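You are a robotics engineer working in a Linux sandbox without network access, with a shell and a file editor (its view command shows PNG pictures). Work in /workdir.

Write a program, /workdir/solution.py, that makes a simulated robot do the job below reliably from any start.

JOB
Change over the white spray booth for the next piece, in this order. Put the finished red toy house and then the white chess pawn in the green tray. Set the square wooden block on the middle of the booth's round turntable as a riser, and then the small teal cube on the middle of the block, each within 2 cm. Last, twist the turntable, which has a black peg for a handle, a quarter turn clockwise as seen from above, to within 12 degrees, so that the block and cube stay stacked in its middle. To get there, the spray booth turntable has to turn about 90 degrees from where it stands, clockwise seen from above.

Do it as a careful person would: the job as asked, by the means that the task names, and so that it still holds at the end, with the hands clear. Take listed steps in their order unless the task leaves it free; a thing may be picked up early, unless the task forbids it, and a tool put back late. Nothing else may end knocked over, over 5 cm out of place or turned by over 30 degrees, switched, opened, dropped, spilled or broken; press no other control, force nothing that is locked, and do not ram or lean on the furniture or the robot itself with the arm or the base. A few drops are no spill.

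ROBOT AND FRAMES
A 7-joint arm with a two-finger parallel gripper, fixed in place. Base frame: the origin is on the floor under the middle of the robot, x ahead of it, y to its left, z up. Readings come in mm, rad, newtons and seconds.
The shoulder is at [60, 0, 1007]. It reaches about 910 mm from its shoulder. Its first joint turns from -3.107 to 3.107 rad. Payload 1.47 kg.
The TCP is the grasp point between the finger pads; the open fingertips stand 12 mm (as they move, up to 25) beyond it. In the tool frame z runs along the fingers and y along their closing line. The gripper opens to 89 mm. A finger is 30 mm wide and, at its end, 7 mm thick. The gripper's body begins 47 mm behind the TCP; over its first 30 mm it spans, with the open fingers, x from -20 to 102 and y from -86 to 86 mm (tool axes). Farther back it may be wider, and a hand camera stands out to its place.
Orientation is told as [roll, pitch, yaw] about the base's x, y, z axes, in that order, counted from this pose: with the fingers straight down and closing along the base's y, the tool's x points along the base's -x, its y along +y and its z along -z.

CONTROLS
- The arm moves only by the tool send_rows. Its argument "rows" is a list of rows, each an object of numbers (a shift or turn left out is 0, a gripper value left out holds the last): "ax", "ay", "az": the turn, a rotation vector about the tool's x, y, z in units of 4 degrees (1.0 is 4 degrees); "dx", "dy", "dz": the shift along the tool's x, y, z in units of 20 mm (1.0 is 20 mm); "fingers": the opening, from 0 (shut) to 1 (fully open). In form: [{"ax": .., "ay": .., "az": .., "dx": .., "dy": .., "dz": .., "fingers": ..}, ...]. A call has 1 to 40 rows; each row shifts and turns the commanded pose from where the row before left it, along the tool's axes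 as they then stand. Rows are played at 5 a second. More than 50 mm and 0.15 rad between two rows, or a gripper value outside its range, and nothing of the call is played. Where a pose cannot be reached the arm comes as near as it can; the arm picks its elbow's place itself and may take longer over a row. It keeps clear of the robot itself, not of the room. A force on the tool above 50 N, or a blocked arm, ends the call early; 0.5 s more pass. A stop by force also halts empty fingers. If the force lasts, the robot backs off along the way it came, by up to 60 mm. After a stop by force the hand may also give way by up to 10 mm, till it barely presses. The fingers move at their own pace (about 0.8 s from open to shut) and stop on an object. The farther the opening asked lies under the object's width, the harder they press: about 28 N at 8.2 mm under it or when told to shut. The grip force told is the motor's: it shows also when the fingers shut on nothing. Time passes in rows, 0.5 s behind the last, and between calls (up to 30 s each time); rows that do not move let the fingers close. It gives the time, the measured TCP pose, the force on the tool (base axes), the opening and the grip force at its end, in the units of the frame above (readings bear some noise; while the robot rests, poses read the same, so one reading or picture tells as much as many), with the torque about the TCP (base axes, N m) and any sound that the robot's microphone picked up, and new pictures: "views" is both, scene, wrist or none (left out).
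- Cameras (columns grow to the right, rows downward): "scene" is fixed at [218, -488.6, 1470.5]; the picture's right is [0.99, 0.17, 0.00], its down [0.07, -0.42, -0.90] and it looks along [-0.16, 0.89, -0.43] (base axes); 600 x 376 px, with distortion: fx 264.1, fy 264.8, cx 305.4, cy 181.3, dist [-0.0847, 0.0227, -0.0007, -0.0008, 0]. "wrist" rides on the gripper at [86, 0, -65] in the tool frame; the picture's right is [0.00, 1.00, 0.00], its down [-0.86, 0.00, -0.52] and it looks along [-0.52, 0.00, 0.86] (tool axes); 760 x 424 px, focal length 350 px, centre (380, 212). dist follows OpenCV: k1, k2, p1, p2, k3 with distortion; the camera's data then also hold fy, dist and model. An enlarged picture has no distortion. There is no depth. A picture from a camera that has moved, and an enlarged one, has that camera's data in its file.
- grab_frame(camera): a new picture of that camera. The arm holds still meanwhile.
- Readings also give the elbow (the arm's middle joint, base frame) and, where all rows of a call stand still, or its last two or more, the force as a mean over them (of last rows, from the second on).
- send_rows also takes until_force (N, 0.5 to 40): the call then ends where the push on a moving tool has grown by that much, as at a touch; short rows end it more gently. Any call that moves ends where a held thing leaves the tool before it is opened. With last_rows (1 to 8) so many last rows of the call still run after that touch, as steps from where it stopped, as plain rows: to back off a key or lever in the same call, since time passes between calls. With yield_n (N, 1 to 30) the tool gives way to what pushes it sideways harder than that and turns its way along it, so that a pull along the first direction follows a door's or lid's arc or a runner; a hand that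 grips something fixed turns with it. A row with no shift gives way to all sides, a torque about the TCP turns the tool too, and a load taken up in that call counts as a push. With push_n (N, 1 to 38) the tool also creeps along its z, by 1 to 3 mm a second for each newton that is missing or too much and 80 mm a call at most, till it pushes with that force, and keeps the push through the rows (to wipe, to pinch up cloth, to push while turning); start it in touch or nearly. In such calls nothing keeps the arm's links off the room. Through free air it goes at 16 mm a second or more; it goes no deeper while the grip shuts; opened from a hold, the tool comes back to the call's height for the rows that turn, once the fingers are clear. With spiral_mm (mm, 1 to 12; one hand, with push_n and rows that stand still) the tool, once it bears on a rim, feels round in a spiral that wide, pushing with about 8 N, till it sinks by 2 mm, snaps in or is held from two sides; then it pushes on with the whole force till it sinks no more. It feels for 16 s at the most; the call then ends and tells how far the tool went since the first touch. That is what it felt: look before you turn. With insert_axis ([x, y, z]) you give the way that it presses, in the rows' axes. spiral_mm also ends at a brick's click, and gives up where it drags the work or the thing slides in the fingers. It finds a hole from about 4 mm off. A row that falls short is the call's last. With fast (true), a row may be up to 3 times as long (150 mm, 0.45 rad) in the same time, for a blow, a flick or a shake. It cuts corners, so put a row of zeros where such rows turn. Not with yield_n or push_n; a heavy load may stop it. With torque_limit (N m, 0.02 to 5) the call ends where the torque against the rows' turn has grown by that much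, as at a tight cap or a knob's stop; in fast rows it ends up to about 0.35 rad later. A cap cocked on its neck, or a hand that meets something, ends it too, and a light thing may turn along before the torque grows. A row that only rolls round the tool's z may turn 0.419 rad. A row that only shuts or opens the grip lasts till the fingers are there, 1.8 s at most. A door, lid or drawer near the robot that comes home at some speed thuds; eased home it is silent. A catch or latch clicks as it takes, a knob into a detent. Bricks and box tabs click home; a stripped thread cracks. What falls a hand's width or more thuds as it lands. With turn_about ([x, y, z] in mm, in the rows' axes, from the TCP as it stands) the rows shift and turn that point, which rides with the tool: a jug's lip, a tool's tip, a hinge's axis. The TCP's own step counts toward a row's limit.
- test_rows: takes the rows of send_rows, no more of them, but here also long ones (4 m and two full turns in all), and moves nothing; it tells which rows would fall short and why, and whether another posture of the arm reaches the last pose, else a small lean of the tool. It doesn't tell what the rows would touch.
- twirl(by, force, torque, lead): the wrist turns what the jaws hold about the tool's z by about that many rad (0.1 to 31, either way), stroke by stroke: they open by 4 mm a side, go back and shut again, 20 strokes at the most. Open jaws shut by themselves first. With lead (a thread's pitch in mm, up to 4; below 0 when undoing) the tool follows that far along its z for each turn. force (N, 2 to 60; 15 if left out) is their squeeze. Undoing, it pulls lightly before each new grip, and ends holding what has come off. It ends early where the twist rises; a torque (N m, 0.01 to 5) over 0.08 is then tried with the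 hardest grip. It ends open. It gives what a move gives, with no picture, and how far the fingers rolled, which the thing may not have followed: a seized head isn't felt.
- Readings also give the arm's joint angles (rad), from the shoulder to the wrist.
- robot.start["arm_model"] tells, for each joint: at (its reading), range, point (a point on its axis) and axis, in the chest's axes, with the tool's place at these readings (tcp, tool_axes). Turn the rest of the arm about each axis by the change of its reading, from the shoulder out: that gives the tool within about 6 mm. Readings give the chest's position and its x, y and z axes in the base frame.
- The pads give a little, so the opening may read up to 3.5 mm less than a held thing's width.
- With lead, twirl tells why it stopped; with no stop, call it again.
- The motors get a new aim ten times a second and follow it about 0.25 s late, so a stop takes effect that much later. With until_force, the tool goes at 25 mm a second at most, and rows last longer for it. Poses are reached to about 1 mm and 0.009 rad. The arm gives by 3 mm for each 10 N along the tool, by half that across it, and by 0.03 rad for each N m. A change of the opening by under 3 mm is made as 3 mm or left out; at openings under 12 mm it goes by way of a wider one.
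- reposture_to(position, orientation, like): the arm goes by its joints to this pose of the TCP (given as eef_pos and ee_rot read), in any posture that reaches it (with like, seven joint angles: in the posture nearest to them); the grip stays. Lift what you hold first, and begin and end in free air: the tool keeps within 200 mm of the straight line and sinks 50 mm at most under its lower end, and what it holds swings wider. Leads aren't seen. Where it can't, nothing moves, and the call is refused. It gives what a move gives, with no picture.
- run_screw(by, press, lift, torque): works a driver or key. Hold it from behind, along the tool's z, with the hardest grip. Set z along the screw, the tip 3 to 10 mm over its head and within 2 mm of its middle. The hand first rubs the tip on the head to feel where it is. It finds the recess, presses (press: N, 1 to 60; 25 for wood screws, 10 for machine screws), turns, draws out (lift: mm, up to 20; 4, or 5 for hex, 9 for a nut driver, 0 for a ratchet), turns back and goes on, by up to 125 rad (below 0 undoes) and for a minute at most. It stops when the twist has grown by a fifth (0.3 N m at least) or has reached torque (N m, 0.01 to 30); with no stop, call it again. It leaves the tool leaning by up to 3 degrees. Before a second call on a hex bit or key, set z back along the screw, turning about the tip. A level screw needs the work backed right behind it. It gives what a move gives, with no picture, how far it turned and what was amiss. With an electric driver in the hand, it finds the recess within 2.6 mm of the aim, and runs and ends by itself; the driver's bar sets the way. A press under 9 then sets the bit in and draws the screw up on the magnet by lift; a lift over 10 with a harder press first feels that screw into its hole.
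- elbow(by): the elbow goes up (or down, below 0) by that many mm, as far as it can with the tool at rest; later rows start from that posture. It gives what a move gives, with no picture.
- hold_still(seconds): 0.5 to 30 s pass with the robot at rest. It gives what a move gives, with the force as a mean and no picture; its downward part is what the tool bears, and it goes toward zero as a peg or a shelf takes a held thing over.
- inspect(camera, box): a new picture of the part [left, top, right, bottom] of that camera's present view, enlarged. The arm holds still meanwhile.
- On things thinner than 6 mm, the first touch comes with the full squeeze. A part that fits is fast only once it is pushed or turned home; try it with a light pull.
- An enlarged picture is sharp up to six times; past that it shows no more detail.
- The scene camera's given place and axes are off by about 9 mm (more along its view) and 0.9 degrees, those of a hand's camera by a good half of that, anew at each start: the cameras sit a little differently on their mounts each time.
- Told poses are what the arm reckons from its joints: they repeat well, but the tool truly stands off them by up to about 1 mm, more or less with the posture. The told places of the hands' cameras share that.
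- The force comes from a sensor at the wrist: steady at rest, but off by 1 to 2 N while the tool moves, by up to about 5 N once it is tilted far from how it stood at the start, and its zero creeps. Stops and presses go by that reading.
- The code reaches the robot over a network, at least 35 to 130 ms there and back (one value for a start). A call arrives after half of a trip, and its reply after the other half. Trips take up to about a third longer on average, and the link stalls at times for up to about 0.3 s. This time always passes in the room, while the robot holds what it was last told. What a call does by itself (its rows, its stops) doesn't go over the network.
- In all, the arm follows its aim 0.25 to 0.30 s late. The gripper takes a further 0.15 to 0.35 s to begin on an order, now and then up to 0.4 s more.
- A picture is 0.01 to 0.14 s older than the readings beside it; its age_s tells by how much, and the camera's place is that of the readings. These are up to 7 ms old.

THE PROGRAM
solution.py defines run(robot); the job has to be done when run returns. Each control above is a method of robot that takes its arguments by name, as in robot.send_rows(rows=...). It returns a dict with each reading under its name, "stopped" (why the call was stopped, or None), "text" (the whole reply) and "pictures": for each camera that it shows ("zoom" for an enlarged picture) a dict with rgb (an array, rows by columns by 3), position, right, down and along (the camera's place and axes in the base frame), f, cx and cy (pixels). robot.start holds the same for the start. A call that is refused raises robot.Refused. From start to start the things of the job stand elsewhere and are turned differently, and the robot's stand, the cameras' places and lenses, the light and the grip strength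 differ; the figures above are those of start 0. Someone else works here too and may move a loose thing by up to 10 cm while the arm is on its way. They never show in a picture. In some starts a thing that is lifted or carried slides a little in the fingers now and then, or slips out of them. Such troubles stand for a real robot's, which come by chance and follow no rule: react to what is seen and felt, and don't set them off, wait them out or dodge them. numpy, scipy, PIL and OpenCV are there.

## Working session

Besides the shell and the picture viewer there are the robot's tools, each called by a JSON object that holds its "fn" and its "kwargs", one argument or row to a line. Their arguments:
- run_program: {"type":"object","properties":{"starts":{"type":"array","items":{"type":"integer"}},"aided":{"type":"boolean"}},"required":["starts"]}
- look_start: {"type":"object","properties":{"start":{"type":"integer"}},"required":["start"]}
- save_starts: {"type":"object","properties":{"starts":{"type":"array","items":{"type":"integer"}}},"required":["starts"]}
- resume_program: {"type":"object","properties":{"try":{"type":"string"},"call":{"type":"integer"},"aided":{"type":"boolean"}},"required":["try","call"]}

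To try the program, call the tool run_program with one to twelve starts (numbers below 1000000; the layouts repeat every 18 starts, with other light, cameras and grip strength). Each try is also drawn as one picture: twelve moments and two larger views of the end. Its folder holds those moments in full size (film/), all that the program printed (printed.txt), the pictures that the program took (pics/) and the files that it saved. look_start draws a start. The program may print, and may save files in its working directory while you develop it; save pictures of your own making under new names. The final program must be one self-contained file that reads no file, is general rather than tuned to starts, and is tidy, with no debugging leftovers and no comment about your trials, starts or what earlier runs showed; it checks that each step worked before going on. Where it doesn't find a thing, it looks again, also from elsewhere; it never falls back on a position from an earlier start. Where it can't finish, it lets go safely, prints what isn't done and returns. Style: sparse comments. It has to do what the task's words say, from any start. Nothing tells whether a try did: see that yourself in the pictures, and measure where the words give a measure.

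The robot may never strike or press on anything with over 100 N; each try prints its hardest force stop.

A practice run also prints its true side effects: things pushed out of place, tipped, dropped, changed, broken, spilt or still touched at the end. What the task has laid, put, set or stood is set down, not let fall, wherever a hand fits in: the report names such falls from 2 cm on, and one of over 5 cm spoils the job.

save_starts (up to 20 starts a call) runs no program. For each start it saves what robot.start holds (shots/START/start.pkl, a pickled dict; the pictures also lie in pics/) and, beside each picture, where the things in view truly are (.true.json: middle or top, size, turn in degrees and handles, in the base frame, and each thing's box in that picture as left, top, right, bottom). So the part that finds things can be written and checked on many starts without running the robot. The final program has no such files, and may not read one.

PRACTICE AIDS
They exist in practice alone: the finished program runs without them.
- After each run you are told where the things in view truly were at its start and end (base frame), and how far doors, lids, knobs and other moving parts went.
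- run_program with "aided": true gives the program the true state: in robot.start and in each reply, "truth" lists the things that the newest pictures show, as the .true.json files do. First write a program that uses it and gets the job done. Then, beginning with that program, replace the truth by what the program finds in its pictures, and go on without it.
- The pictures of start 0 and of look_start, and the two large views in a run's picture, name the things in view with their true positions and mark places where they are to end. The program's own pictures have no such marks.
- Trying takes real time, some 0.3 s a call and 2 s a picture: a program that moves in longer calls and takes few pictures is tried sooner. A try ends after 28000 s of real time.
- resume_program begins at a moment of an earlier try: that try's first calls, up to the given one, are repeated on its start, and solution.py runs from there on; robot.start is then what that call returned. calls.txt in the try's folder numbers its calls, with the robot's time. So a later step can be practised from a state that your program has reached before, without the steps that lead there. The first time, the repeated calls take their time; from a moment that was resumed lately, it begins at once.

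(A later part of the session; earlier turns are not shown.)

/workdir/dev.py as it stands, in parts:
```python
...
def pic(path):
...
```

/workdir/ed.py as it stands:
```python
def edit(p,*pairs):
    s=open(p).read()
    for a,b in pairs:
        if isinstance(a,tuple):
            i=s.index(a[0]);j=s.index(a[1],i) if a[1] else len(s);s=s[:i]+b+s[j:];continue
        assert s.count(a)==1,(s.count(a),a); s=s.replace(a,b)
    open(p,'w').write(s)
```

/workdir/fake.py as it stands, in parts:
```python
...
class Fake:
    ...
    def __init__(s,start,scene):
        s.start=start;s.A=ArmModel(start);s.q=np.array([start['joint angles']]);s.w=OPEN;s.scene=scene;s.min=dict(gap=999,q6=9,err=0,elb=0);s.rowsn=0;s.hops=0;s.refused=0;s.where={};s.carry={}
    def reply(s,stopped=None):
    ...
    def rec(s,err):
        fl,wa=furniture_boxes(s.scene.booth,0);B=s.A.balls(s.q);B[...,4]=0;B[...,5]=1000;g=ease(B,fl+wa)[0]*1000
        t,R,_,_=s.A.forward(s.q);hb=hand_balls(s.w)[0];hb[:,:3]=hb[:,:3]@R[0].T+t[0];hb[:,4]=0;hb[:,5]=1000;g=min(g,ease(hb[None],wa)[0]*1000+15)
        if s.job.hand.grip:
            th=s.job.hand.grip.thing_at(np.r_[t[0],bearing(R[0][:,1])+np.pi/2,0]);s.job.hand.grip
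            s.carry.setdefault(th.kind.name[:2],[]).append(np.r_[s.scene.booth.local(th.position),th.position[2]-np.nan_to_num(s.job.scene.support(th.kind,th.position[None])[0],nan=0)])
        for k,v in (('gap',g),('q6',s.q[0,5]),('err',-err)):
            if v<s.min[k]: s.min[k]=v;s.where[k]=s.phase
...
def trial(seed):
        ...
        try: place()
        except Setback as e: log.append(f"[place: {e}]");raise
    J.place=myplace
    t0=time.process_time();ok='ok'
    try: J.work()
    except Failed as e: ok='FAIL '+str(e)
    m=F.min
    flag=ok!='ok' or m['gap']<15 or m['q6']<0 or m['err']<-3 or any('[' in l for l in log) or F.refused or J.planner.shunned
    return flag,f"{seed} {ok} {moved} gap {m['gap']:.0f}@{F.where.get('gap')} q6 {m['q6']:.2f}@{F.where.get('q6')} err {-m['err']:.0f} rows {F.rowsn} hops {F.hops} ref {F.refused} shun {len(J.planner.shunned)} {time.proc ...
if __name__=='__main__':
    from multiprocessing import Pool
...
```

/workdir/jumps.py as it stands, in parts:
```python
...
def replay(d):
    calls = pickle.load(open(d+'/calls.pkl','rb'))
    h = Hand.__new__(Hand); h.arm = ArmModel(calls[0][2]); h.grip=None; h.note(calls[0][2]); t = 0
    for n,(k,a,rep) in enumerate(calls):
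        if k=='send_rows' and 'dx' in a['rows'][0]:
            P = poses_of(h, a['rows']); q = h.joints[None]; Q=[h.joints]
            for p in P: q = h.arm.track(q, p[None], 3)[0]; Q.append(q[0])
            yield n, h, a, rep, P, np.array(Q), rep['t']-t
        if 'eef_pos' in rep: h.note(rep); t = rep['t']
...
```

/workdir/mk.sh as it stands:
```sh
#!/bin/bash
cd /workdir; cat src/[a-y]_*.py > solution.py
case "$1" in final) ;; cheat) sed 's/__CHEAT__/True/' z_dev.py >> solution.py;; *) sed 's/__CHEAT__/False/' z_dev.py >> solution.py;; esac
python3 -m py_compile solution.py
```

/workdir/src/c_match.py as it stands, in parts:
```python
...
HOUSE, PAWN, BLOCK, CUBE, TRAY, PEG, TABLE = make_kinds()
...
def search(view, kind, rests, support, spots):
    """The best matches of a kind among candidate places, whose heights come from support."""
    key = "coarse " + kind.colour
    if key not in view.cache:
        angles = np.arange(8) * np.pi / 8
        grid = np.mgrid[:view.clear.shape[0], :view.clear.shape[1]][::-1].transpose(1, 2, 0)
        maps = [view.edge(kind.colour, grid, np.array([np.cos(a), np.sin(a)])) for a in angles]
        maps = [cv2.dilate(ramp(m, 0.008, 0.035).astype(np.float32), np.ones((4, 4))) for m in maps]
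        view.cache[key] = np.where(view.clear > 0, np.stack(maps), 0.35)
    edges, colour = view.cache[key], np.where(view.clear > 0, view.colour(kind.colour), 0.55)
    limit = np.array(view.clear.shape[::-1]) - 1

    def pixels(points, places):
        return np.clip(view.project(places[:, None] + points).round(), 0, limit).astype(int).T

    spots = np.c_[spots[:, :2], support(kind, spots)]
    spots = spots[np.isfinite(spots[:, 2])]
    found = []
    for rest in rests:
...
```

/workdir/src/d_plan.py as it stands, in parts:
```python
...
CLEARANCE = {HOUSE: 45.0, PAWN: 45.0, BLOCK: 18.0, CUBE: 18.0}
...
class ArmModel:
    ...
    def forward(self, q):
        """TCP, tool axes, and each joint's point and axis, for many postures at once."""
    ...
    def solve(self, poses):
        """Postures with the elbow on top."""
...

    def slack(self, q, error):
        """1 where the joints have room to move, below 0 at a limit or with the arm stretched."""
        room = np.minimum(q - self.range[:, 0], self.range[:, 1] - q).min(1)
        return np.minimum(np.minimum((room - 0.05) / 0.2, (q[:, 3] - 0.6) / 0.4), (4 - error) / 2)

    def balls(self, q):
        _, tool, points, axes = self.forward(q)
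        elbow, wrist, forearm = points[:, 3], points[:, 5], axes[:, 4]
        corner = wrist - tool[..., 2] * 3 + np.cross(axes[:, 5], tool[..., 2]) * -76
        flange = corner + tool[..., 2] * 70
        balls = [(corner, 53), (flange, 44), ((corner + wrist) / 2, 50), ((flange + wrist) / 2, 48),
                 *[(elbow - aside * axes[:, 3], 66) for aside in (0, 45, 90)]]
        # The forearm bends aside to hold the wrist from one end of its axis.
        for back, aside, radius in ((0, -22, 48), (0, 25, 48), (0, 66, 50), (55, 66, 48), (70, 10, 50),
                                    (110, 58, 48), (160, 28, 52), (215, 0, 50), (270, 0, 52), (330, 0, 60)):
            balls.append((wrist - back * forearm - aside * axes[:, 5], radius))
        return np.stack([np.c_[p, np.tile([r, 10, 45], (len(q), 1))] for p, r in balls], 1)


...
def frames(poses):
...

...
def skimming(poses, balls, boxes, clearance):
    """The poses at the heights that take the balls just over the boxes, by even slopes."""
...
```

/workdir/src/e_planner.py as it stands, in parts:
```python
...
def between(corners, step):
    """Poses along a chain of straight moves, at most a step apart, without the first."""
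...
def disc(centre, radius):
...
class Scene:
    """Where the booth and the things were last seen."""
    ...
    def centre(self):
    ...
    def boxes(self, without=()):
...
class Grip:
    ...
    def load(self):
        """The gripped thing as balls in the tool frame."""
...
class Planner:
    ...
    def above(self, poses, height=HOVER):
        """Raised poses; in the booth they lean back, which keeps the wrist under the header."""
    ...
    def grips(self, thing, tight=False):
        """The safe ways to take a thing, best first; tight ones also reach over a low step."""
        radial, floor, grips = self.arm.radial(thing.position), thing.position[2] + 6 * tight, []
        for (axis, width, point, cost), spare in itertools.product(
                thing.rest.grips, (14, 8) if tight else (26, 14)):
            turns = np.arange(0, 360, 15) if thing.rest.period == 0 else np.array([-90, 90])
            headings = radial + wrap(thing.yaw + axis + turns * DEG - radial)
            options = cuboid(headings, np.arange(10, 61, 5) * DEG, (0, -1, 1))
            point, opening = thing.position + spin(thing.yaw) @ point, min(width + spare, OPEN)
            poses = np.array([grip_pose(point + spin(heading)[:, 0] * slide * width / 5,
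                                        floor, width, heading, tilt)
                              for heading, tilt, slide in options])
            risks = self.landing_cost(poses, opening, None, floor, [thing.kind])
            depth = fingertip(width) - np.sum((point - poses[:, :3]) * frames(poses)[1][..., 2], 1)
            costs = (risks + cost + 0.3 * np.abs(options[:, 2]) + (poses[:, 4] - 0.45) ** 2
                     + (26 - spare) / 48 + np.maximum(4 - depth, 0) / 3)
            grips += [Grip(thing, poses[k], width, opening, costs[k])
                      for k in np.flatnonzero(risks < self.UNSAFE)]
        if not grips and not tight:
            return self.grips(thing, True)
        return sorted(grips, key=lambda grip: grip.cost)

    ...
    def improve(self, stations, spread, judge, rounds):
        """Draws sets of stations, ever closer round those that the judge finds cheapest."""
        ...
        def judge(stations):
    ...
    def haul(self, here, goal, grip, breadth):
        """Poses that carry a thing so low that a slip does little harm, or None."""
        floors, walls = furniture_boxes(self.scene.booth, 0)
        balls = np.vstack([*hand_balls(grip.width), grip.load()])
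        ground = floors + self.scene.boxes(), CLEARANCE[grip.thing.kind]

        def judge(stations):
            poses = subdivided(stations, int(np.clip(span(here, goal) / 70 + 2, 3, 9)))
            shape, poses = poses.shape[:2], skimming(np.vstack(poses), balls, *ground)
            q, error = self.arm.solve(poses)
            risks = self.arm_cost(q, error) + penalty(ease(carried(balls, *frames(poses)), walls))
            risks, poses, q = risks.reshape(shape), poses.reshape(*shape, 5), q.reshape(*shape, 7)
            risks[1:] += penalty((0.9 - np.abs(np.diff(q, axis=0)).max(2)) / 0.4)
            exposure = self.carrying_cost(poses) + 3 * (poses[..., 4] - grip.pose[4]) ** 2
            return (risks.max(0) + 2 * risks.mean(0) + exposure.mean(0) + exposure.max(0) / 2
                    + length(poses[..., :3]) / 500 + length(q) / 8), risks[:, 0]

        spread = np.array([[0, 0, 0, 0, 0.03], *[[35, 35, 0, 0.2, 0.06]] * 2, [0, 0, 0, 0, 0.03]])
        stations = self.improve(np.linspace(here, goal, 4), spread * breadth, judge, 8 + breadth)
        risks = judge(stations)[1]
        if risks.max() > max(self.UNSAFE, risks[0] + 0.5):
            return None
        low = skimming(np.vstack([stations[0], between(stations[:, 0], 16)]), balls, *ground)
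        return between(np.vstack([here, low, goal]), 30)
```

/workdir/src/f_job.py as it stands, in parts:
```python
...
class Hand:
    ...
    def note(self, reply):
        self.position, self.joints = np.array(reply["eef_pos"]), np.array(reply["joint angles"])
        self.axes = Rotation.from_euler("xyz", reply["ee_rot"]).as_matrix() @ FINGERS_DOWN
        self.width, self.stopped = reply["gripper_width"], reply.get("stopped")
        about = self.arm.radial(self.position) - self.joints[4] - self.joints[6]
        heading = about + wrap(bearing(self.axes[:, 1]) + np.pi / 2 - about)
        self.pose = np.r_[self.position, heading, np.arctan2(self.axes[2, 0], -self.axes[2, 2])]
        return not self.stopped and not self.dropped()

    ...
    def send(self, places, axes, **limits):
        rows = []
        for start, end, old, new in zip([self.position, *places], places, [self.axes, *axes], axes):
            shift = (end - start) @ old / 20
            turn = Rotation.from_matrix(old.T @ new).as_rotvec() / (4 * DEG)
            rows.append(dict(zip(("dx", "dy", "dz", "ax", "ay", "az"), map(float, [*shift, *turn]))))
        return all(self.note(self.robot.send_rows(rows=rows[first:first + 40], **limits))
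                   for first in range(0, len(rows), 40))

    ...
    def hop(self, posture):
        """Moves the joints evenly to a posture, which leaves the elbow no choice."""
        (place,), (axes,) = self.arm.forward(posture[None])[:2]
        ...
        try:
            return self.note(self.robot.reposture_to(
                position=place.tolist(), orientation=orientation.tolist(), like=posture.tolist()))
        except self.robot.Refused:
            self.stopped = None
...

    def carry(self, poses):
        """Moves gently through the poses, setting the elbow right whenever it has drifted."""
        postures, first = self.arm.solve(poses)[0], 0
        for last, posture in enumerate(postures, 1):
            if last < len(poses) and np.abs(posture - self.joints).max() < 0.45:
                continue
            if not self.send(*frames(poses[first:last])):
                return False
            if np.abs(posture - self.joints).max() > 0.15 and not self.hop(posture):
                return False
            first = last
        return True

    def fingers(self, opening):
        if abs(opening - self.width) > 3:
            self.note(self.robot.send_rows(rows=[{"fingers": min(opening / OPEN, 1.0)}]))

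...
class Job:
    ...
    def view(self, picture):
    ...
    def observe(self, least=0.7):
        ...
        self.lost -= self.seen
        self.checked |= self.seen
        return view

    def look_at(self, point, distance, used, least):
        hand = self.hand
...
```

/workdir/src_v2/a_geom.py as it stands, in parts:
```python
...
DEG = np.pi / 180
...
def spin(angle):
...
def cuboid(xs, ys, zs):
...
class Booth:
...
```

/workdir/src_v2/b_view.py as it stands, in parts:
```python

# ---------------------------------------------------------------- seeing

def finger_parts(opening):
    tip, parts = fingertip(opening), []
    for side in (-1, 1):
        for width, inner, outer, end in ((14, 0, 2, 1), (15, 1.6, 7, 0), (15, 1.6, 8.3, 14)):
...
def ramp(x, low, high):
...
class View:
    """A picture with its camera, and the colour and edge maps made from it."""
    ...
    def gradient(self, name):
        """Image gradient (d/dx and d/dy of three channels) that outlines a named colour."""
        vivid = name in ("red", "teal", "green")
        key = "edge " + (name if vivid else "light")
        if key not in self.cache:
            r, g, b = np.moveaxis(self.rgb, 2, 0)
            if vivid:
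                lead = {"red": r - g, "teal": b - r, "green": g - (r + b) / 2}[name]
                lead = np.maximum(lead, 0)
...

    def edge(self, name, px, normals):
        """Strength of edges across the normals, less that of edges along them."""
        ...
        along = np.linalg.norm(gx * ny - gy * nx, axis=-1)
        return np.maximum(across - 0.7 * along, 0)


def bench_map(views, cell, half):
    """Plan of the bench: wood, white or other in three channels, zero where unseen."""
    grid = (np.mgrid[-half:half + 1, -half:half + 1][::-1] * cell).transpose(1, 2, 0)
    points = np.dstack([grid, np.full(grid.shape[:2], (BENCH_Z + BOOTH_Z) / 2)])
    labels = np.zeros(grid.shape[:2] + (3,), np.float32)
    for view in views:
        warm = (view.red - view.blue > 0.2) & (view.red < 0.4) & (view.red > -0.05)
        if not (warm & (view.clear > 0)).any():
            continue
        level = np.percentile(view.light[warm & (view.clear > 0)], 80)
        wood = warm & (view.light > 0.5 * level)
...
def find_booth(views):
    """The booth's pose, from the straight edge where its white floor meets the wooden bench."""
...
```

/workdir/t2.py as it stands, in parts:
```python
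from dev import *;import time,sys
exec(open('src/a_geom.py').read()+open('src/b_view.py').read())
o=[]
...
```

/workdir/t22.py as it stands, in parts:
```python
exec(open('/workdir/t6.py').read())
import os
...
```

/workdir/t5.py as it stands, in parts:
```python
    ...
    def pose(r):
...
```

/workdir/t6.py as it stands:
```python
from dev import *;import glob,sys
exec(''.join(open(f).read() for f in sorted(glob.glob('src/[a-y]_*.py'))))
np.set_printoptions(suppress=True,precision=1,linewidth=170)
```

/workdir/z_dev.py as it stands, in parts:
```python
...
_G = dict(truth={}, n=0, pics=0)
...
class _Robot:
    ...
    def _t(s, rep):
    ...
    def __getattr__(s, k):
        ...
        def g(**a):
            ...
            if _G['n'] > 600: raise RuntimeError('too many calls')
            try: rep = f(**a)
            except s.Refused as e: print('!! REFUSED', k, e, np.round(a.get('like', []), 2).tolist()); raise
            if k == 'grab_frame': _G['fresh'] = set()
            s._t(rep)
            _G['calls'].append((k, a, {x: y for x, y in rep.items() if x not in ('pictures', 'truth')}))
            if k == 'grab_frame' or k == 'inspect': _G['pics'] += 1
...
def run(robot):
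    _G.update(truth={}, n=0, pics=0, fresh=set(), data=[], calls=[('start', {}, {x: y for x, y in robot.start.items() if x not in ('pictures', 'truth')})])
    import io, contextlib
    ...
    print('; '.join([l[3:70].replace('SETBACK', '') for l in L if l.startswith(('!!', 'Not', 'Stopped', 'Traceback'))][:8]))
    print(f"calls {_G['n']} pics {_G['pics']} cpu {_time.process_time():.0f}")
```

```bash
cd /workdir && cat > t23.py <<'E'
exec(open('/workdir/t6.py').read())
import os,re
np.set_printoptions(precision=2)
rows=[]
def desc(A,a,b):
    Q=np.linspace(a,b,21);t,R,P,_=A.forward(Q);B=A.balls(Q)
    line=np.linspace(t[0],t[-1],200);dev=np.linalg.norm(t[:,None]-line,axis=2).min(1).max()
    sink=min(t[0,2],t[-1,2])-t[:,2].min()
    rad=np.hypot(B[...,0]-60,B[...,1])-B[...,3]
    return f"dev {dev:.0f} sink {sink:.0f} tcpR {np.hypot(t[:,0]-60,t[:,1]).min():.0f} elbow {P[0,3].round()} {P[-1,3].round()} q4max {Q[:,3].max():.2f}"
for R in sorted(glob.glob('runs/02[5-9]*')+glob.glob('runs/0[3-9]*')):
    if not os.path.exists(R+'/calls.pkl'): continue
    C=pickle.load(open(R+'/calls.pkl','rb'));A=ArmModel(C[0][2])
    for i in range(1,len(C)):
        k,a,r=C[i]
        if k=='reposture_to':
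            p=C[i-1][2];j=i-1
            while 'joint angles' not in C[j][2]: j-=1
            q0=np.array(C[j][2]['joint angles']);q1=np.array(a['like']);chained=C[i-1][0]=='reposture_to' or (C[i-1][0]=='send_rows' and i>2 and C[i-2][0]=='reposture_to')
            rows.append((R[5:],i,r['t']-p['t'],np.abs(q1-q0).max(),np.abs(np.array(r['joint angles'])-q1).max(),chained,q0,q1,A))
    L=open(R+'/log.txt').read().splitlines();q=None
    for l in L:
        m=re.search(r'q=(\[.*?\])',l)
        if m: q=np.array(eval(m[1]))
        if 'REFUSED' in l: b=np.array(eval(l[l.index('['):]));print('REF',R[5:],q,b,desc(A,q,b))
print(len(rows))
ch=[r for r in rows if r[5]]
x=np.array([r[3] for r in ch]);y=np.array([r[2] for r in ch]);print(np.percentile(y-x/0.92,[0,5,50,95,99,100]))
for r in ch:
    if r[2]-r[3]/0.92>1.7: print('slow',r[0],r[1],f"{r[2]:.1f} {r[3]:.2f}",r[6],r[7],desc(r[8],r[6],r[7]))
n=0
for r in rows:
    if r[4]>0.12 and n<25: n+=1;print('miss',r[0],r[1],f"{r[2]:.1f} {r[3]:.2f} {r[4]:.2f}",r[6],r[7],desc(r[8],r[6],r[7]) if r[4]>.4 else '')
print('deep ok:')
for r in rows:
    if min(r[6][1],r[7][1])<-1.45: print(r[0],r[1],f"{r[2]:.1f} {r[3]:.2f}",r[6],r[7],desc(r[8],r[6],r[7]))
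E
python3 t23.py | cut -c1-230
```

```text
Traceback (most recent call last):
  File "/workdir/t23.py", line 20, in <module>
    rows.append((R[5:],i,r['t']-p['t'],np.abs(q1-q0).max(),np.abs(np.array(r['joint angles'])-q1).max(),chained,q0,q1,A))
                                ~^^^^^
KeyError: 't'
```

```bash
cd /workdir && sed -i "s/r\['t'\]-p\['t'\]/r['t']-C[j][2]['t']/" t23.py && python3 t23.py | cut -c1-230
```

```text
REF 025_start0 [-1.5  -0.23 -0.07  2.22  0.55  2.3  -2.6 ] [-1.57 -1.34  0.    2.94  0.66  2.42 -2.36] dev 42 sink 0 tcpR 128 elbow [  55.   16. 1304.] [  60.  273. 1125.] q4max 2.94
REF 025_start6 [ 0.75 -0.17  0.07  2.    0.02  0.8  -0.01] [-0.2  -1.62  0.    2.85  0.01  1.22 -0.01] dev 88 sink 0 tcpR 218 elbow [  59.    4. 1305.] [-229.   59. 1045.] q4max 2.85
REF 025_start6 [ 0.35 -1.08  0.03  2.59  0.04  1.06 -0.03] [-0.2  -1.62  0.    2.85  0.01  1.22 -0.01] dev 12 sink 0 tcpR 218 elbow [-160.  -79. 1191.] [-229.   59. 1045.] q4max 2.85
REF 027_start22 [ 0.83 -0.07  0.05  1.88  0.01  0.8  -0.01] [-0.05 -1.64  0.    2.84 -0.    1.24  0.  ] dev 96 sink 0 tcpR 213 elbow [  80.   25. 1303.] [-236.   15. 1039.] q4max 2.84
REF 027_start22 [ 0.28 -1.18  0.01  2.6   0.04  1.2  -0.06] [-0.05 -1.64  0.    2.84 -0.    1.24  0.  ] dev 4 sink 0 tcpR 213 elbow [-181.  -69. 1167.] [-236.   15. 1039.] q4max 2.84
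777
[0.66 0.76 0.88 1.62 2.07 2.14]
slow 025_start6 72 2.1 0.32 [ 0.9   0.03  0.04  2.05 -0.55  0.7   1.07] [ 0.84 -0.24  0.03  2.37 -0.63  0.66  1.16] dev 4 sink 0 tcpR 481 elbow [  97.   50. 1298.] [  45.  -14. 1304.] q4max 2.37
slow 027_start11 41 3.4 1.21 [ 1.38 -0.02 -0.03  2.13 -0.04  0.51  0.07] [ 1.2   0.19  0.02  1.93  0.71  0.57 -1.14] dev 3 sink 0 tcpR 570 elbow [  70.   46. 1301.] [  98.  101. 1285.] q4max 2.13
slow 027_start11 87 2.2 0.23 [ 1.69  0.07 -0.04  1.99 -0.55  0.78  1.18] [ 1.61 -0.06  0.    2.19 -0.73  0.76  1.41] dev 1 sink 0 tcpR 522 elbow [  53.   73. 1296.] [  59.   34. 1303.] q4max 2.19
slow 027_start18 15 2.2 0.32 [ 0.4  -0.64 -0.01  2.61  0.48  0.67 -0.81] [ 0.27 -0.32  0.    2.4   0.55  0.46 -0.79] dev 6 sink 0 tcpR 405 elbow [ -63.  -53. 1273.] [  18.  -12. 1302.] q4max 2.61
slow 027_start20 50 2.3 0.32 [ 1.56  0.1   0.11  1.95 -0.44  0.63  0.78] [ 1.46 -0.18  0.04  2.26 -0.63  0.65  1.1 ] dev 5 sink 0 tcpR 514 elbow [  55.   82. 1293.] [  57.   -1. 1305.] q4max 2.26
slow 027_start20 111 4.0 1.76 [ 0.88  0.02  0.2   2.14  0.6   0.46 -0.91] [ 1.25 -0.13  0.07  2.25 -0.48  0.58  0.85] dev 8 sink 3 tcpR 526 elbow [  89.   52. 1299.] [  60.   13. 1304.] q4max 2.25
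slow 027_start20 162 2.5 0.35 [ 1.43 -0.07 -0.16  2.1  -0.48  0.63  0.81] [ 1.64 -0.05 -0.09  2.05 -0.25  0.64  0.46] dev 7 sink 0 tcpR 561 elbow [  72.   30. 1303.] [  62.   39. 1302.] q4max 2.10
slow 027_start22 56 2.6 0.59 [ 0.87 -0.24  0.06  2.17 -0.37  1.    1.13] [ 0.48 -0.83  0.01  2.65 -0.49  1.11  1.26] dev 22 sink 0 tcpR 314 elbow [  46.  -12. 1304.] [-100.  -83. 1244.] q4max 2.65
slow 027_start22 57 2.4 0.59 [ 0.47 -0.83  0.02  2.65 -0.49  1.1   1.25] [-0.12 -0.67  0.    2.64 -0.53  0.91  1.2 ] dev 14 sink 0 tcpR 315 elbow [-101.  -81. 1244.] [ -79.   17. 1270.] q4max 2.65
slow 027_start23 14 3.5 1.39 [ 1.04 -0.19  0.04  2.31 -0.15  0.43  0.24] [ 1.12 -0.02  0.01  2.21  0.85  0.4  -1.15] dev 2 sink 0 tcpR 531 elbow [  56.   -2. 1305.] [  79.   41. 1301.] q4max 2.31
slow 027_start23 146 2.7 0.58 [ 1.2  -0.02  0.52  2.04 -0.6   0.71  1.08] [ 1.76  0.28  0.    1.68 -0.26  0.71  0.5 ] dev 5 sink 0 tcpR 569 elbow [  50.   47. 1301.] [  36.  128. 1275.] q4max 2.04
slow 027_start25 39 2.3 0.39 [ 1.49 -0.07  0.19  2.2   0.07  0.5  -0.1 ] [ 1.23 -0.38  0.03  2.44  0.26  0.63 -0.48] dev 13 sink 0 tcpR 457 elbow [  52.   33. 1302.] [  38.  -56. 1298.] q4max 2.44
slow 027_start25 78 2.9 0.70 [ 1.23  0.03  0.04  2.08 -0.79  0.71  1.37] [ 1.67  0.17  0.    1.9  -0.78  1.37  2.07] dev 11 sink 4 tcpR 499 elbow [  78.   58. 1298.] [  50.  100. 1287.] q4max 2.08
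slow 027_start25 130 2.3 0.42 [ 1.5  -0.04 -0.01  2.07 -0.25  0.57  0.42] [ 1.63  0.08  0.    1.95 -0.    0.59  0.  ] dev 2 sink 0 tcpR 575 elbow [  63.   42. 1301.] [  55.   74. 1295.] q4max 2.07
miss 025_start0 6 6.6 1.99 0.12 [ 0.5  -0.65 -0.    2.55  0.01  0.55 -0.01] [ 2.49 -1.53  0.    2.78 -0.94  2.07  1.56] 
miss 025_start0 221 9.1 1.77 3.26 [ 1.34 -0.72  0.04  2.37 -0.15  1.52  1.75] [ 1.18 -1.5   0.    2.42  0.01  1.69 -0.01] dev 17 sink 0 tcpR 128 elbow [  23. -149. 1262.] [ -50. -267. 1080.] q4max 2.42
miss 025_start0 224 8.9 2.53 2.94 [ 0.41 -0.98  0.01  2.16 -2.77 -1.57  2.42] [ 1.04 -1.33  0.    2.78 -1.11  0.96  0.67] dev 216 sink 0 tcpR 127 elbow [-137.  -84. 1213.] [ -78. -234. 1129.] q4max 2.78
miss 025_start15 126 0.7 0.17 0.17 [ 0.93 -0.43 -0.22  2.49 -0.72  0.69  1.05] [ 0.76 -0.42 -0.06  2.5  -0.64  0.66  1.  ] 
miss 025_start15 143 1.0 0.19 0.19 [ 0.22 -0.06  0.18  2.15  1.27  0.55 -1.61] [ 0.41 -0.06  0.    2.16  1.25  0.53 -1.6 ] 
miss 025_start15 170 4.8 2.12 0.19 [ 0.32 -0.18  0.04  2.4  -0.4   0.17  0.48] [ 0.14  0.    0.    2.05  0.89  0.94 -1.64] 
miss 025_start5 53 1.1 0.20 0.20 [ 1.34 -0.03  0.23  2.16  0.13  0.45 -0.12] [ 1.54 -0.04  0.04  2.16  0.13  0.44 -0.13] 
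miss 025_start5 55 1.1 0.24 0.24 [ 1.36  0.03  0.27  2.08 -0.15  0.47  0.26] [ 1.6   0.03  0.03  2.08 -0.13  0.48  0.25] 
miss 025_start5 111 0.9 0.16 0.16 [ 1.25 -0.08 -0.13  2.24  0.99  0.38 -1.29] [ 1.09 -0.08  0.03  2.24  1.01  0.39 -1.3 ] 
miss 025_start5 155 2.8 0.27 0.18 [ 1.06 -0.04  0.21  2.13 -0.82  0.69  1.36] [ 1.33 -0.04  0.14  2.12 -0.72  0.64  1.19] 
miss 025_start5 156 2.1 0.50 0.39 [ 1.15 -0.04  0.32  2.12 -0.71  0.64  1.18] [ 1.65 -0.01  0.07  2.04 -0.59  0.64  0.98] 
miss 026_start0 6 7.8 1.14 2.70 [ 0.49 -0.66  0.01  2.56  0.01  0.54 -0.01] [ 0.77 -1.8   0.    2.83  0.02  1.41 -0.02] dev 37 sink 0 tcpR 174 elbow [ -62.  -64. 1271.] [-153. -208.  992.] q4max 2.83
miss 026_start0 30 2.8 1.03 0.23 [ 0.22 -0.19  0.02  2.29  1.04  0.6  -1.47] [ 0.5   0.06 -0.01  2.17  0.32  0.3  -0.43] 
miss 026_start0 139 1.1 0.20 0.20 [ 0.23  0.    0.2   2.17  1.12  0.5  -1.5 ] [ 0.43  0.    0.    2.17  1.11  0.49 -1.49] 
miss 026_start0 159 4.3 2.12 0.17 [ 0.31 -0.17  0.04  2.4  -0.4   0.16  0.46] [ 0.13  0.01  0.    2.04  0.89  0.95 -1.65] 
miss 026_start11 30 1.0 0.27 0.27 [ 1.17  0.05  0.27  2.15 -0.28  0.45  0.43] [ 1.44  0.05  0.    2.15 -0.25  0.44  0.41] 
miss 026_start11 107 1.4 0.52 0.16 [ 1.16 -0.15  0.08  2.03 -0.47  0.83  0.9 ] [ 1.26 -0.08  0.    2.07 -0.98  0.72  1.42] 
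miss 026_start11 132 3.4 2.35 0.17 [ 1.33 -0.02  0.12  2.1   0.97  0.55 -1.35] [ 1.72  0.1   0.    2.01 -0.6   0.58  1.  ] 
miss 026_start11 133 2.0 0.97 0.17 [ 1.56  0.11  0.17  2.01 -0.63  0.58  1.02] [ 1.89  0.13  0.    2.1  -1.51  0.69  2.  ] 
miss 026_start15 67 1.0 0.18 0.18 [ 1.33  0.    0.18  2.14 -1.03  1.11  1.96] [ 1.51  0.    0.    2.14 -1.03  1.11  1.95] 
miss 026_start15 161 1.2 0.32 0.16 [ 0.33 -0.15 -0.07  2.26  0.81  0.65 -1.33] [ 0.14  0.01  0.    2.05  0.89  0.95 -1.65] 
miss 026_start16 72 1.0 0.19 0.19 [-0.2   0.02  0.19  2.19  0.59  0.36 -0.83] [-0.02  0.02  0.    2.19  0.59  0.36 -0.83] 
miss 026_start16 74 1.0 0.19 0.18 [-0.21 -0.02  0.18  2.17  0.62  0.39 -0.85] [-0.02 -0.02  0.    2.18  0.62  0.38 -0.84] 
miss 026_start16 78 1.0 0.15 0.15 [-0.16  0.07  0.15  2.11  0.16  0.4  -0.26] [-0.01  0.07  0.    2.11  0.16  0.41 -0.25] 
miss 026_start16 99 0.9 0.16 0.16 [-0.24  0.01 -0.16  2.19 -0.12  0.44  0.2 ] [-0.39  0.01  0.    2.19 -0.13  0.44  0.21] 
deep ok:
025_start0 6 6.6 1.99 [ 0.5  -0.65 -0.    2.55  0.01  0.55 -0.01] [ 2.49 -1.53  0.    2.78 -0.94  2.07  1.56] dev 90 sink 25 tcpR 202 elbow [ -60.  -66. 1271.] [ 292. -175. 1070.] q4max 2.78
025_start0 9 10.7 2.39 [ 2.37 -1.54  0.02  2.8  -0.91  1.97  1.49] [ 1.01 -1.04  0.    2.79  0.65  0.71 -0.9 ] dev 138 sink 67 tcpR 185 elbow [ 268. -204. 1069.] [ -60. -192. 1200.] q4max 2.80
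025_start0 127 5.2 1.24 [ 1.05 -0.77  0.03  2.27 -0.07  1.5   0.57] [ 2.29 -1.57  0.    2.84 -0.92  1.89  1.44] dev 26 sink 0 tcpR 194 elbow [ -24. -144. 1253.] [ 254. -220. 1060.] q4max 2.84
025_start0 130 11.7 1.13 [ 2.18 -1.57  0.02  2.85 -0.89  1.8   1.37] [ 1.56 -1.04  0.    2.81 -0.66  0.67  0.9 ] dev 19 sink 1 tcpR 212 elbow [ 227. -241. 1059.] [  57. -225. 1201.] q4max 2.85
025_start0 191 7.7 2.06 [ 1.13 -0.93 -0.    2.88  0.75  0.48 -0.98] [ 1.13 -1.51  0.    2.9  -0.76  1.31  1.08] dev 40 sink 8 tcpR 248 elbow [ -27. -183. 1225.] [ -63. -262. 1076.] q4max 2.90
025_start0 194 11.9 0.44 [ 1.08 -1.51  0.02  2.9  -0.72  1.28  1.04] [ 1.37 -1.07  0.01  2.75 -0.79  1.12  1.3 ] dev 8 sink 0 tcpR 248 elbow [ -78. -254. 1076.] [  12. -228. 1193.] q4max 2.90
025_start0 221 9.1 1.77 [ 1.34 -0.72  0.04  2.37 -0.15  1.52  1.75] [ 1.18 -1.5   0.    2.42  0.01  1.69 -0.01] dev 17 sink 0 tcpR 128 elbow [  23. -149. 1262.] [ -50. -267. 1080.] q4max 2.42
025_start0 392 1.5 0.67 [ 0.47 -1.04 -0.01  2.68 -0.29  0.89  0.47] [ 1.13 -1.51  0.    2.9  -0.76  1.31  1.08] dev 11 sink 0 tcpR 248 elbow [-141. -102. 1201.] [ -63. -262. 1076.] q4max 2.90
025_start0 395 11.8 0.95 [ 1.07 -1.52  0.02  2.9  -0.72  1.28  1.04] [ 0.69 -0.57  0.    2.49 -0.48  0.63  0.75] dev 29 sink 0 tcpR 247 elbow [ -79. -254. 1075.] [ -28.  -73. 1282.] q4max 2.90
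025_start6 15 1.1 0.19 [ 0.24 -1.28  0.02  2.7  -0.01  1.12  0.05] [ 0.08 -1.47  0.01  2.78 -0.04  1.18  0.08] dev 1 sink 0 tcpR 235 elbow [-199.  -61. 1140.] [-225.  -22. 1089.] q4max 2.78
025_start6 16 1.2 0.27 [ 0.07 -1.48  0.    2.78 -0.04  1.18  0.07] [-0.2  -1.62  0.    2.85  0.01  1.22 -0.01] dev 1 sink 0 tcpR 217 elbow [-226.  -21. 1087.] [-230.   58. 1044.] q4max 2.85
025_start6 19 3.9 1.23 [-0.19 -1.62 -0.    2.85  0.    1.22 -0.01] [ 0.13 -0.39  0.    2.46 -0.55  0.47  0.79] dev 58 sink 0 tcpR 217 elbow [-230.   57. 1045.] [  -1.   -8. 1298.] q4max 2.85
026_start0 6 7.8 1.14 [ 0.49 -0.66  0.01  2.56  0.01  0.54 -0.01] [ 0.77 -1.8   0.    2.83  0.02  1.41 -0.02] dev 37 sink 0 tcpR 174 elbow [ -62.  -64. 1271.] [-153. -208.  992.] q4max 2.83
027_start18 6 7.0 1.14 [ 0.48 -0.64  0.01  2.51  0.47  0.68 -0.74] [ 0.83 -1.77  0.    2.83 -0.01  1.39  0.01] dev 48 sink 0 tcpR 180 elbow [ -58.  -62. 1274.] [-140. -220.  999.] q4max 2.83
027_start22 13 0.9 0.16 [ 0.2  -1.34  0.01  2.69  0.01  1.21 -0.  ] [ 0.1  -1.49  0.    2.77 -0.01  1.22  0.02] dev 0 sink 0 tcpR 226 elbow [-207.  -55. 1126.] [-227.  -28. 1082.] q4max 2.77
027_start22 14 1.0 0.15 [ 0.1  -1.49  0.    2.77 -0.01  1.22  0.02] [-0.05 -1.64  0.    2.84 -0.    1.24  0.  ] dev 0 sink 0 tcpR 212 elbow [-226.  -28. 1083.] [-236.   15. 1038.] q4max 2.84
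027_start22 17 2.2 1.27 [-0.05 -1.65  0.    2.85 -0.    1.24  0.01] [ 0.21 -0.38  0.    2.45 -0.55  0.47  0.79] dev 59 sink 0 tcpR 212 elbow [-236.   14. 1037.] [   2.  -13. 1299.] q4max 2.85
```

```bash
cd /workdir && export OMP_NUM_THREADS=1 OPENBLAS_NUM_THREADS=1 && python3 - <<'E'
from ed import edit
edit('src/d_plan.py',(("    def slack(self","    def balls("),'''    def slack(self, q, error):
        """1 where the joints have room to move; below 0 at a limit, stretched or folded up."""
        room = np.minimum(q - self.range[:, 0], self.range[:, 1] - q).min(1)
        terms = (room - 0.05) / 0.2, (q[:, 3] - 0.6) / 0.4, (q[:, 1] + 1.3) / 0.3, (4 - error) / 2
        return np.min(np.broadcast_arrays(*terms), 0)

'''))
edit('src/f_job.py',(("    def carry(self","    def fingers("),'''    def carry(self, poses):
        """Moves gently through the poses, setting the elbow right whenever it has drifted."""
        postures, first = self.arm.solve(poses)[0], 0
        for last, posture in enumerate(postures, 1):
            if last < len(poses) and np.abs(posture - postures[first]).max() < 0.4:
                continue
            if not self.send(*frames(poses[first:last])):
                return False
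            planned, actual = self.arm.balls(np.array([posture, self.joints]))
            if np.linalg.norm(planned - actual, axis=1).max() > 25 and not self.hop(posture):
                return False
            first = last
        return True

'''))
edit('z_dev.py',("            try: rep = f(**a)\n","            cpu = _time.process_time()\n            try: rep = f(**a)\n"),
("            s._t(rep)\n            _G['calls']","""            s._t(rep); think = cpu - _G.get('cpu', cpu); _G['cpu'] = _time.process_time(); rep['think'] = think
            if k == 'reposture_to' and not rep['stopped']:
                A = _G['job'].hand.arm; b = A.balls(np.array([a['like'], rep['joint angles']])); off = np.linalg.norm(b[0] - b[1], axis=1).max()
                extra = rep['t'] - _G['t'] - think - np.abs(np.array(rep['joint angles']) - _G['job'].hand.joints).max() / 0.92
                if off > 30 or extra > 2.6: print(f'!! HOP off {off:.0f} extra {extra:.1f}', np.round(a['like'], 2).tolist())
            _G['t'] = rep.get('t', _G.get('t', 0) + think + .15)
            _G['calls']"""),
("""cpu {_time.process_time():.0f}")""","""cpu {_time.process_time():.0f} mem {__import__('resource').getrusage(0).ru_maxrss >> 10}")"""),
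("_G.update(truth={}, n=0, pics=0, fresh=set(),","_G.update(truth={}, n=0, pics=0, t=0, cpu=_time.process_time(), fresh=set(),"))
edit('fake.py',("for k,v in (('gap',g),","for k,v in (('q2',s.q[0,1]),('R',np.hypot(t[0,0]-60,t[0,1])),('gap',g),"),("s.min=dict(gap=999,","s.min=dict(q2=9,R=999,gap=999,"),(" err {-m['err']:.0f}"," q2 {m['q2']:.2f} R {m['R']:.0f} err {-m['err']:.0f}"),
("""+'\\n      '+' '.join(f"{k}: n{len(v)} umin {np.min(v,0)[0]:.0f}/{v[0][0]:.0f}/{v[-1][0]:.0f} h {np.median(v,0)[3]:.0f}/{np.max(v,0)[3]:.0f};" for k,v in F.carry.items())""",""))
E
./mk.sh; python3 fake.py 0 18 all | cut -c1-125
cat > t24.py <<'E'
exec(open('/workdir/t6.py').read())
import resource,time
M=lambda s:print(s,resource.getrusage(0).ru_maxrss>>10,round(time.process_time(),1))
M('import');R='runs/027_start18/';D=pickle.load(open(R+'data.pkl','rb'));F=sorted(glob.glob(R+'pics/*_wrist.png'))[1:]
sc=Scene(Booth(*D[-1]['booth']));v=View(pic(F[1]));M('view');find_booth([v]);M('booth')
for k in (TABLE,PEG,TRAY,BLOCK,CUBE,HOUSE,PAWN):
    search(v,k,k.rests,sc.support,disc(sc.centre(),620 if k is not TABLE else 190));M(k.name)
print(sum(np.asarray(x).nbytes for x in v.cache.values())>>20)
E
python3 t24.py
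```

```text
0 ok  gap 23@take peg q6 0.14@after house q2 -0.98 R 284 err 0 rows 411 hops 19 ref 0 shun 0 9s | ho h-9t35 0.3 | pa h-43t35 
1 ok  gap 17@take peg q6 0.17@take house q2 -0.31 R 366 err 0 rows 406 hops 16 ref 0 shun 0 8s | ho h-6t35 0.3 | pa h47t35 0.
2 ok  gap 15@after house q6 0.20@after house q2 -0.46 R 355 err 0 rows 407 hops 18 ref 0 shun 0 9s | ho h-22t35 0.1 | pa h-39
3 ok  gap 17@take house q6 0.26@take peg q2 -0.36 R 355 err 0 rows 405 hops 14 ref 0 shun 0 8s | ho h8t30 0.2 | pa h9t25 0.0 
4 ok  gap 12@after house q6 0.20@after peg q2 -0.85 R 290 err 0 rows 413 hops 17 ref 0 shun 0 9s | ho h-28t35 0.6 | pa h-30t2
5 ok  gap 18@after cube q6 0.20@after cube q2 -0.63 R 326 err 0 rows 395 hops 22 ref 0 shun 0 9s | ho h37t35 0.1 | pa h-37t40
6 ok  gap 23@take peg q6 0.20@after peg q2 -1.04 R 293 err 0 rows 411 hops 21 ref 0 shun 0 8s | ho h52t40 0.2 | pa h-32t25 0.
7 ok  gap 17@take house q6 0.23@after peg q2 -0.51 R 334 err 0 rows 410 hops 20 ref 0 shun 0 8s | ho h-18t30 0.1 | pa h15t25 
8 ok  gap 23@after house q6 0.16@take house q2 -0.66 R 388 err 0 rows 396 hops 22 ref 0 shun 0 8s | ho h3t35 0.4 | pa h-7t20 
9 ok  gap 23@take peg q6 0.17@take block q2 -0.48 R 395 err 0 rows 414 hops 18 ref 0 shun 0 8s | ho h-17t35 0.1 | pa h94t40 0
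10 ok  gap 23@take peg q6 0.22@after peg q2 -0.70 R 333 err 0 rows 412 hops 25 ref 0 shun 0 9s | ho h-19t35 0.1 | pa h-35t35 
11 ok  gap 23@take peg q6 0.09@take pawn q2 -0.32 R 447 err 0 rows 397 hops 15 ref 0 shun 0 7s | ho h-8t35 0.3 | pa h41t25 0.
12 ok  gap 23@take peg q6 0.22@after peg q2 -0.65 R 365 err 0 rows 407 hops 20 ref 0 shun 0 8s | ho h9t35 0.3 | pa h29t30 0.0
13 ok  gap 17@take house q6 0.20@after peg q2 -0.52 R 367 err 0 rows 413 hops 18 ref 0 shun 1 9s | ho h-21t30 0.1 | [pawn: th
14 ok  gap 23@take peg q6 0.20@after peg q2 -0.58 R 328 err 0 rows 389 hops 19 ref 0 shun 0 8s | ho h45t40 0.1 | pa h-14t15 0
15 ok  gap 19@take house q6 0.16@after peg q2 -0.91 R 278 err 0 rows 418 hops 24 ref 0 shun 0 8s | ho h22t30 0.0 | pa h32t35 
16 ok  gap 17@take peg q6 0.21@after peg q2 -0.68 R 340 err 0 rows 418 hops 17 ref 0 shun 0 9s | ho h-12t30 0.1 | pa h-65t35 
17 ok  gap 23@take peg q6 0.22@after peg q2 -0.39 R 385 err 0 rows 387 hops 17 ref 0 shun 0 8s | ho h-27t35 0.3 | pa h19t25 0
flagged 2
import 83 0.3
view 100 0.4
booth 169 0.5
turntable 169 0.7
peg 188 1.0
tray 209 2.7
block 218 8.5
cube 238 8.8
house 256 9.1
pawn 273 12.1
106
```

```bash
cd /workdir && export OMP_NUM_THREADS=1 OPENBLAS_NUM_THREADS=1 && python3 - <<'E'
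from ed import edit
edit('src/b_view.py',("""        vivid = name in ("red", "teal", "green")
        key = "edge " + (name if vivid else "light")
        if key not in self.cache:
            r, g, b = np.moveaxis(self.rgb, 2, 0)
            if vivid:
""","""        key = "gradient", name in VIVID and name
        if key not in self.cache:
            r, g, b = np.moveaxis(self.rgb, 2, 0)
            if name in VIVID:
"""),
("# ---------------------------------------------------------------- seeing\n","# ---------------------------------------------------------------- seeing\n\nVIVID = (\"red\", \"teal\", \"green\")\n\n"),
("""        return np.maximum(across - 0.7 * along, 0)
""","""        return np.maximum(across - 0.7 * along, 0)

    def edge_maps(self, name):
        \"\"\"For eight directions, whether there is an edge near each pixel, from 0 to 1.\"\"\"
        key = "edges", name in VIVID and name
        if key not in self.cache:
            grid = np.mgrid[:self.clear.shape[0], :self.clear.shape[1]][::-1].transpose(1, 2, 0)
            maps = [ramp(self.edge(name, grid, np.float32(spin(angle)[:2, 0])), 0.008, 0.035)
                    for angle in np.arange(8) * np.pi / 8]
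            maps = np.stack([cv2.dilate(m, np.ones((4, 4))) for m in maps])
            self.cache[key] = np.where(self.clear > 0, maps, 0.35)
        return self.cache[key]
"""))
edit('src/c_match.py',(('    key = "coarse " + kind.colour',"    limit = np.array"),"""    edges = view.edge_maps(kind.colour)
    colour = np.where(view.clear > 0, view.colour(kind.colour), 0.55)
"""))
edit('src/f_job.py',("""        self.checked |= self.seen
        return view
""","""        self.checked |= self.seen
        view.cache.clear()
        return view
"""))
E
./mk.sh; python3 t24.py; time python3 fake.py 18 120 | cut -c1-260
```

```text
import 83 0.4
view 100 0.4
booth 169 0.5
turntable 169 0.7
peg 169 0.7
tray 178 2.3
block 178 7.4
cube 200 7.6
house 218 7.9
pawn 218 10.3
77
20 ok tray[-68. 389.] gap 15@after pawn q6 0.23@after peg q2 -0.29 R 430 err 0 rows 411 hops 17 ref 0 shun 0 8s | ho h-22t40 0.2 | pa h-39t45 0.1 | bl h-22t35 0.1 | cu h-24t50 0.3 | pe h26t35 0.3 | pe h23t35 0.1
22 ok cube[-208.  226.] gap 13@after house q6 0.20@after peg q2 -0.97 R 312 err 0 rows 418 hops 15 ref 0 shun 0 8s | ho h-28t35 0.7 | pa h-30t25 0.0 | bl h40t40 0.1 | cu h90t50 0.4 | pe h25t35 0.2 | pe h21t35 0.1
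31 ok block[-258.  178.] gap 17@take house q6 0.20@after peg q2 -0.50 R 401 err 0 rows 413 hops 18 ref 0 shun 1 9s | ho h-21t30 0.1 | [pawn: the way was not free] | pa h-47t45 0.2 | bl h-24t35 0.1 | cu h-86t50 0.4 | pe h25t35 0.3 | pe h21t35 0.1
37 ok house[ -4. -46.] gap -0@after house q6 0.27@after peg q2 -0.25 R 404 err 0 rows 432 hops 16 ref 0 shun 0 9s | ho h52t30 0.9 | pa h47t35 0.1 | bl h-41t40 0.1 | cu h42t45 0.2 | pe h14t35 0.3 | pe h11t30 0.1
38 ok pawn[-182.  130.] gap 15@after house q6 0.23@after peg q2 -0.31 R 369 err 0 rows 403 hops 18 ref 0 shun 0 8s | ho h-22t35 0.1 | pa h-30t35 0.1 | bl h-22t35 0.1 | cu h-24t50 0.3 | pe h11t35 0.3 | pe h23t35 0.1
40 ok block[-219.   79.] gap 13@after house q6 0.20@after peg q2 -0.95 R 305 err 0 rows 411 hops 17 ref 0 shun 0 8s | ho h-28t35 0.7 | pa h-30t25 0.0 | bl h84t40 0.2 | cu h31t50 0.2 | pe h25t35 0.2 | pe h21t35 0.1
47 FAIL no room to take the house house[ 12. -63.] gap 35@survey q6 0.44@survey q2 -0.53 R 352 err 0 rows 0 hops 15 ref 0 shun 0 4s | [house: no room to take the house] | [house: no room to take the house] | [house: no room to take the house] | [house: no room
56 ok pawn[-275.   70.] gap 15@after house q6 0.19@after house q2 -0.30 R 432 err 0 rows 416 hops 18 ref 0 shun 0 8s | ho h-22t35 0.1 | pa h66t35 0.1 | bl h-22t35 0.1 | cu h-24t50 0.3 | pe h26t35 0.2 | pe h23t35 0.1
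58 ok block[-196.  160.] gap 12@after house q6 0.20@after peg q2 -1.01 R 315 err 0 rows 421 hops 16 ref 0 shun 0 9s | ho h-28t35 0.7 | pa h-30t30 0.0 | bl h-96t35 0.2 | cu h31t50 0.2 | pe h25t35 0.3 | pe h21t35 0.1
66 ok tray[-232.  363.] gap 12@survey q6 0.22@after peg q2 -0.68 R 324 err 0 rows 403 hops 19 ref 0 shun 0 8s | ho h9t35 0.3 | pa h29t30 0.0 | bl h83t40 0.2 | cu h25t50 0.3 | pe h25t35 0.2 | pe h22t35 0.1
73 ok tray[-103.  423.] gap 12@take block q6 0.17@take house q2 -0.31 R 366 err 0 rows 404 hops 18 ref 0 shun 0 8s | ho h-6t35 0.3 | pa h47t25 0.2 | bl h-41t40 0.1 | cu h42t45 0.2 | pe h14t35 0.3 | pe h11t30 0.1
75 ok cube[-211.  252.] gap 17@take house q6 -0.01@take cube q2 -0.36 R 355 err 0 rows 402 hops 13 ref 0 shun 0 7s | ho h8t30 0.2 | pa h9t25 0.0 | bl h67t35 0.5 | cu h8t45 0.7 | pe h7t35 0.3 | pe h19t35 0.1
76 ok block[-224.  126.] gap 12@after house q6 0.20@after peg q2 -0.85 R 290 err 0 rows 428 hops 17 ref 0 shun 0 8s | ho h-28t35 0.6 | pa h-30t25 0.0 | bl h-94t40 0.3 | cu h31t50 0.2 | pe h25t35 0.2 | pe h21t35 0.1
85 ok cube[-249.   41.] gap 17@take house q6 0.20@after peg q2 -0.52 R 367 err 0 rows 414 hops 17 ref 0 shun 1 8s | ho h-21t30 0.1 | [pawn: the way was not free] | pa h-47t45 0.2 | bl h18t35 0.2 | cu h-89t50 0.4 | pe h25t35 0.2 | pe h21t35 0.1
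92 ok block[-219.  204.] gap 15@after house q6 0.23@after peg q2 -0.29 R 430 err 0 rows 406 hops 18 ref 0 shun 0 8s | ho h-22t35 0.1 | pa h-39t35 0.1 | bl h52t35 0.1 | cu h-24t50 0.3 | pe h26t35 0.3 | pe h23t35 0.1
103 ok block[-223.  201.] gap 17@take house q6 0.20@after peg q2 -0.50 R 401 err 0 rows 413 hops 19 ref 0 shun 1 9s | ho h-21t30 0.1 | [pawn: the way was not free] | pa h-47t45 0.2 | bl h74t40 0.2 | cu h-86t50 0.4 | pe h25t35 0.3 | pe h21t35 0.1
110 ok block[-214.  289.] gap 14@after house q6 0.23@after peg q2 -0.31 R 369 err 0 rows 405 hops 18 ref 0 shun 0 8s | ho h-22t35 0.1 | pa h-39t35 0.1 | bl h29t40 0.1 | cu h-24t50 0.3 | pe h11t35 0.3 | pe h23t35 0.1
flagged 17
real	6m40.077s
user	13m1.793s
sys	0m8.052s
```

```bash
cd /workdir && export OMP_NUM_THREADS=1 OPENBLAS_NUM_THREADS=1 && python3 - <<'E'
from ed import edit
edit('src/e_planner.py',
("        ground = floors + self.scene.boxes(), CLEARANCE[grip.thing.kind]\n","        ground, clearance = floors + self.scene.boxes(), CLEARANCE[grip.thing.kind]\n"),
("skimming(np.vstack(poses), balls, *ground)","skimming(np.vstack(poses), balls, ground, clearance)"),
(("        spread = np.array([[0, 0, 0, 0, 0.03]",None),'''        level = np.c_[np.linspace(here, goal, 4)[:, :4], np.full(4, grip.pose[4])]
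        spread = np.array([[0, 0, 0, 0, 0.06], *[[35, 35, 0, 0.2, 0.06]] * 2, [0, 0, 0, 0, 0.06]])
        stations = self.improve(self.above(level, clearance), spread * breadth, judge, 8 + breadth)
        if judge(stations)[1].max() > self.UNSAFE:
            return None
        low = np.vstack([stations[0], between(stations[:, 0], 16)])
        return between(np.vstack([here, skimming(low, balls, ground, clearance), goal]), 30)
'''),
("            options = cuboid(headings, np.arange(10, 61, 5) * DEG, (0, -1, 1))\n","            slides = (0, -1, 1, -1.8, 1.8) if tight else (0, -1, 1)\n            options = cuboid(headings, np.arange(10, 61, 5) * DEG, slides)\n"))
E
./mk.sh; cat > f2.py <<'E'
import sys;seeds=list(map(int,sys.argv[1:]));sys.argv=sys.argv[:1]
exec(open('fake.py').read().split("if __name__")[0])
from multiprocessing import Pool
with Pool(2) as p:
    for f,l in p.imap(trial,seeds): print(l[:230])
E
python3 f2.py 4 2 22 37 47 58 66 73
```

```text
4 ok  gap 18@after pawn q6 0.20@after peg q2 -0.85 R 290 err 0 rows 415 hops 17 ref 0 shun 0 8s | ho h-28t35 0.6 | pa h-30t25 0.0 | bl h40t40 0.1 | cu h31t50 0.2 | pe h25t35 0.2 | pe h21t35 0.1
2 ok  gap 23@take peg q6 0.23@after peg q2 -0.46 R 355 err 0 rows 408 hops 18 ref 0 shun 0 8s | ho h-22t35 0.1 | pa h-39t35 0.1 | bl h-22t35 0.1 | cu h-24t50 0.3 | pe h26t35 0.2 | pe h23t35 0.1
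22 ok cube[-208.  226.] gap 21@after pawn q6 0.20@after peg q2 -0.98 R 311 err 0 rows 422 hops 15 ref 0 shun 0 8s | ho h-28t35 0.7 | pa h-30t25 0.0 | bl h40t40 0.1 | cu h90t50 0.4 | pe h25t35 0.2 | pe h21t35 0.1
37 ok house[ -4. -46.] gap 14@take house q6 0.19@after house q2 -0.22 R 404 err 0 rows 417 hops 16 ref 0 shun 0 8s | ho h52t30 0.9 | pa h47t35 0.1 | bl h-41t40 0.1 | cu h42t45 0.2 | pe h14t35 0.3 | pe h11t30 0.1
47 FAIL no room to take the house house[ 12. -63.] gap 35@survey q6 0.44@survey q2 -0.53 R 352 err 0 rows 0 hops 15 ref 0 shun 0 4s | [house: no room to take the house] | [house: no room to take the house] | [house: no room to tak
58 ok block[-196.  160.] gap 20@after house q6 0.20@after peg q2 -1.01 R 315 err 0 rows 423 hops 16 ref 0 shun 0 8s | ho h-28t35 0.7 | pa h-30t30 0.0 | bl h-96t35 0.2 | cu h31t50 0.2 | pe h25t35 0.3 | pe h21t35 0.1
66 ok tray[-232.  363.] gap 12@survey q6 0.22@after peg q2 -0.68 R 324 err 0 rows 403 hops 19 ref 0 shun 0 7s | ho h9t35 0.3 | pa h29t30 0.0 | bl h83t40 0.2 | cu h25t50 0.3 | pe h25t35 0.2 | pe h22t35 0.1
73 ok tray[-103.  423.] gap 12@take block q6 0.17@take house q2 -0.31 R 366 err 0 rows 404 hops 19 ref 0 shun 0 8s | ho h-6t35 0.3 | pa h47t25 0.2 | bl h-41t40 0.1 | cu h42t45 0.2 | pe h14t35 0.3 | pe h11t30 0.1
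```

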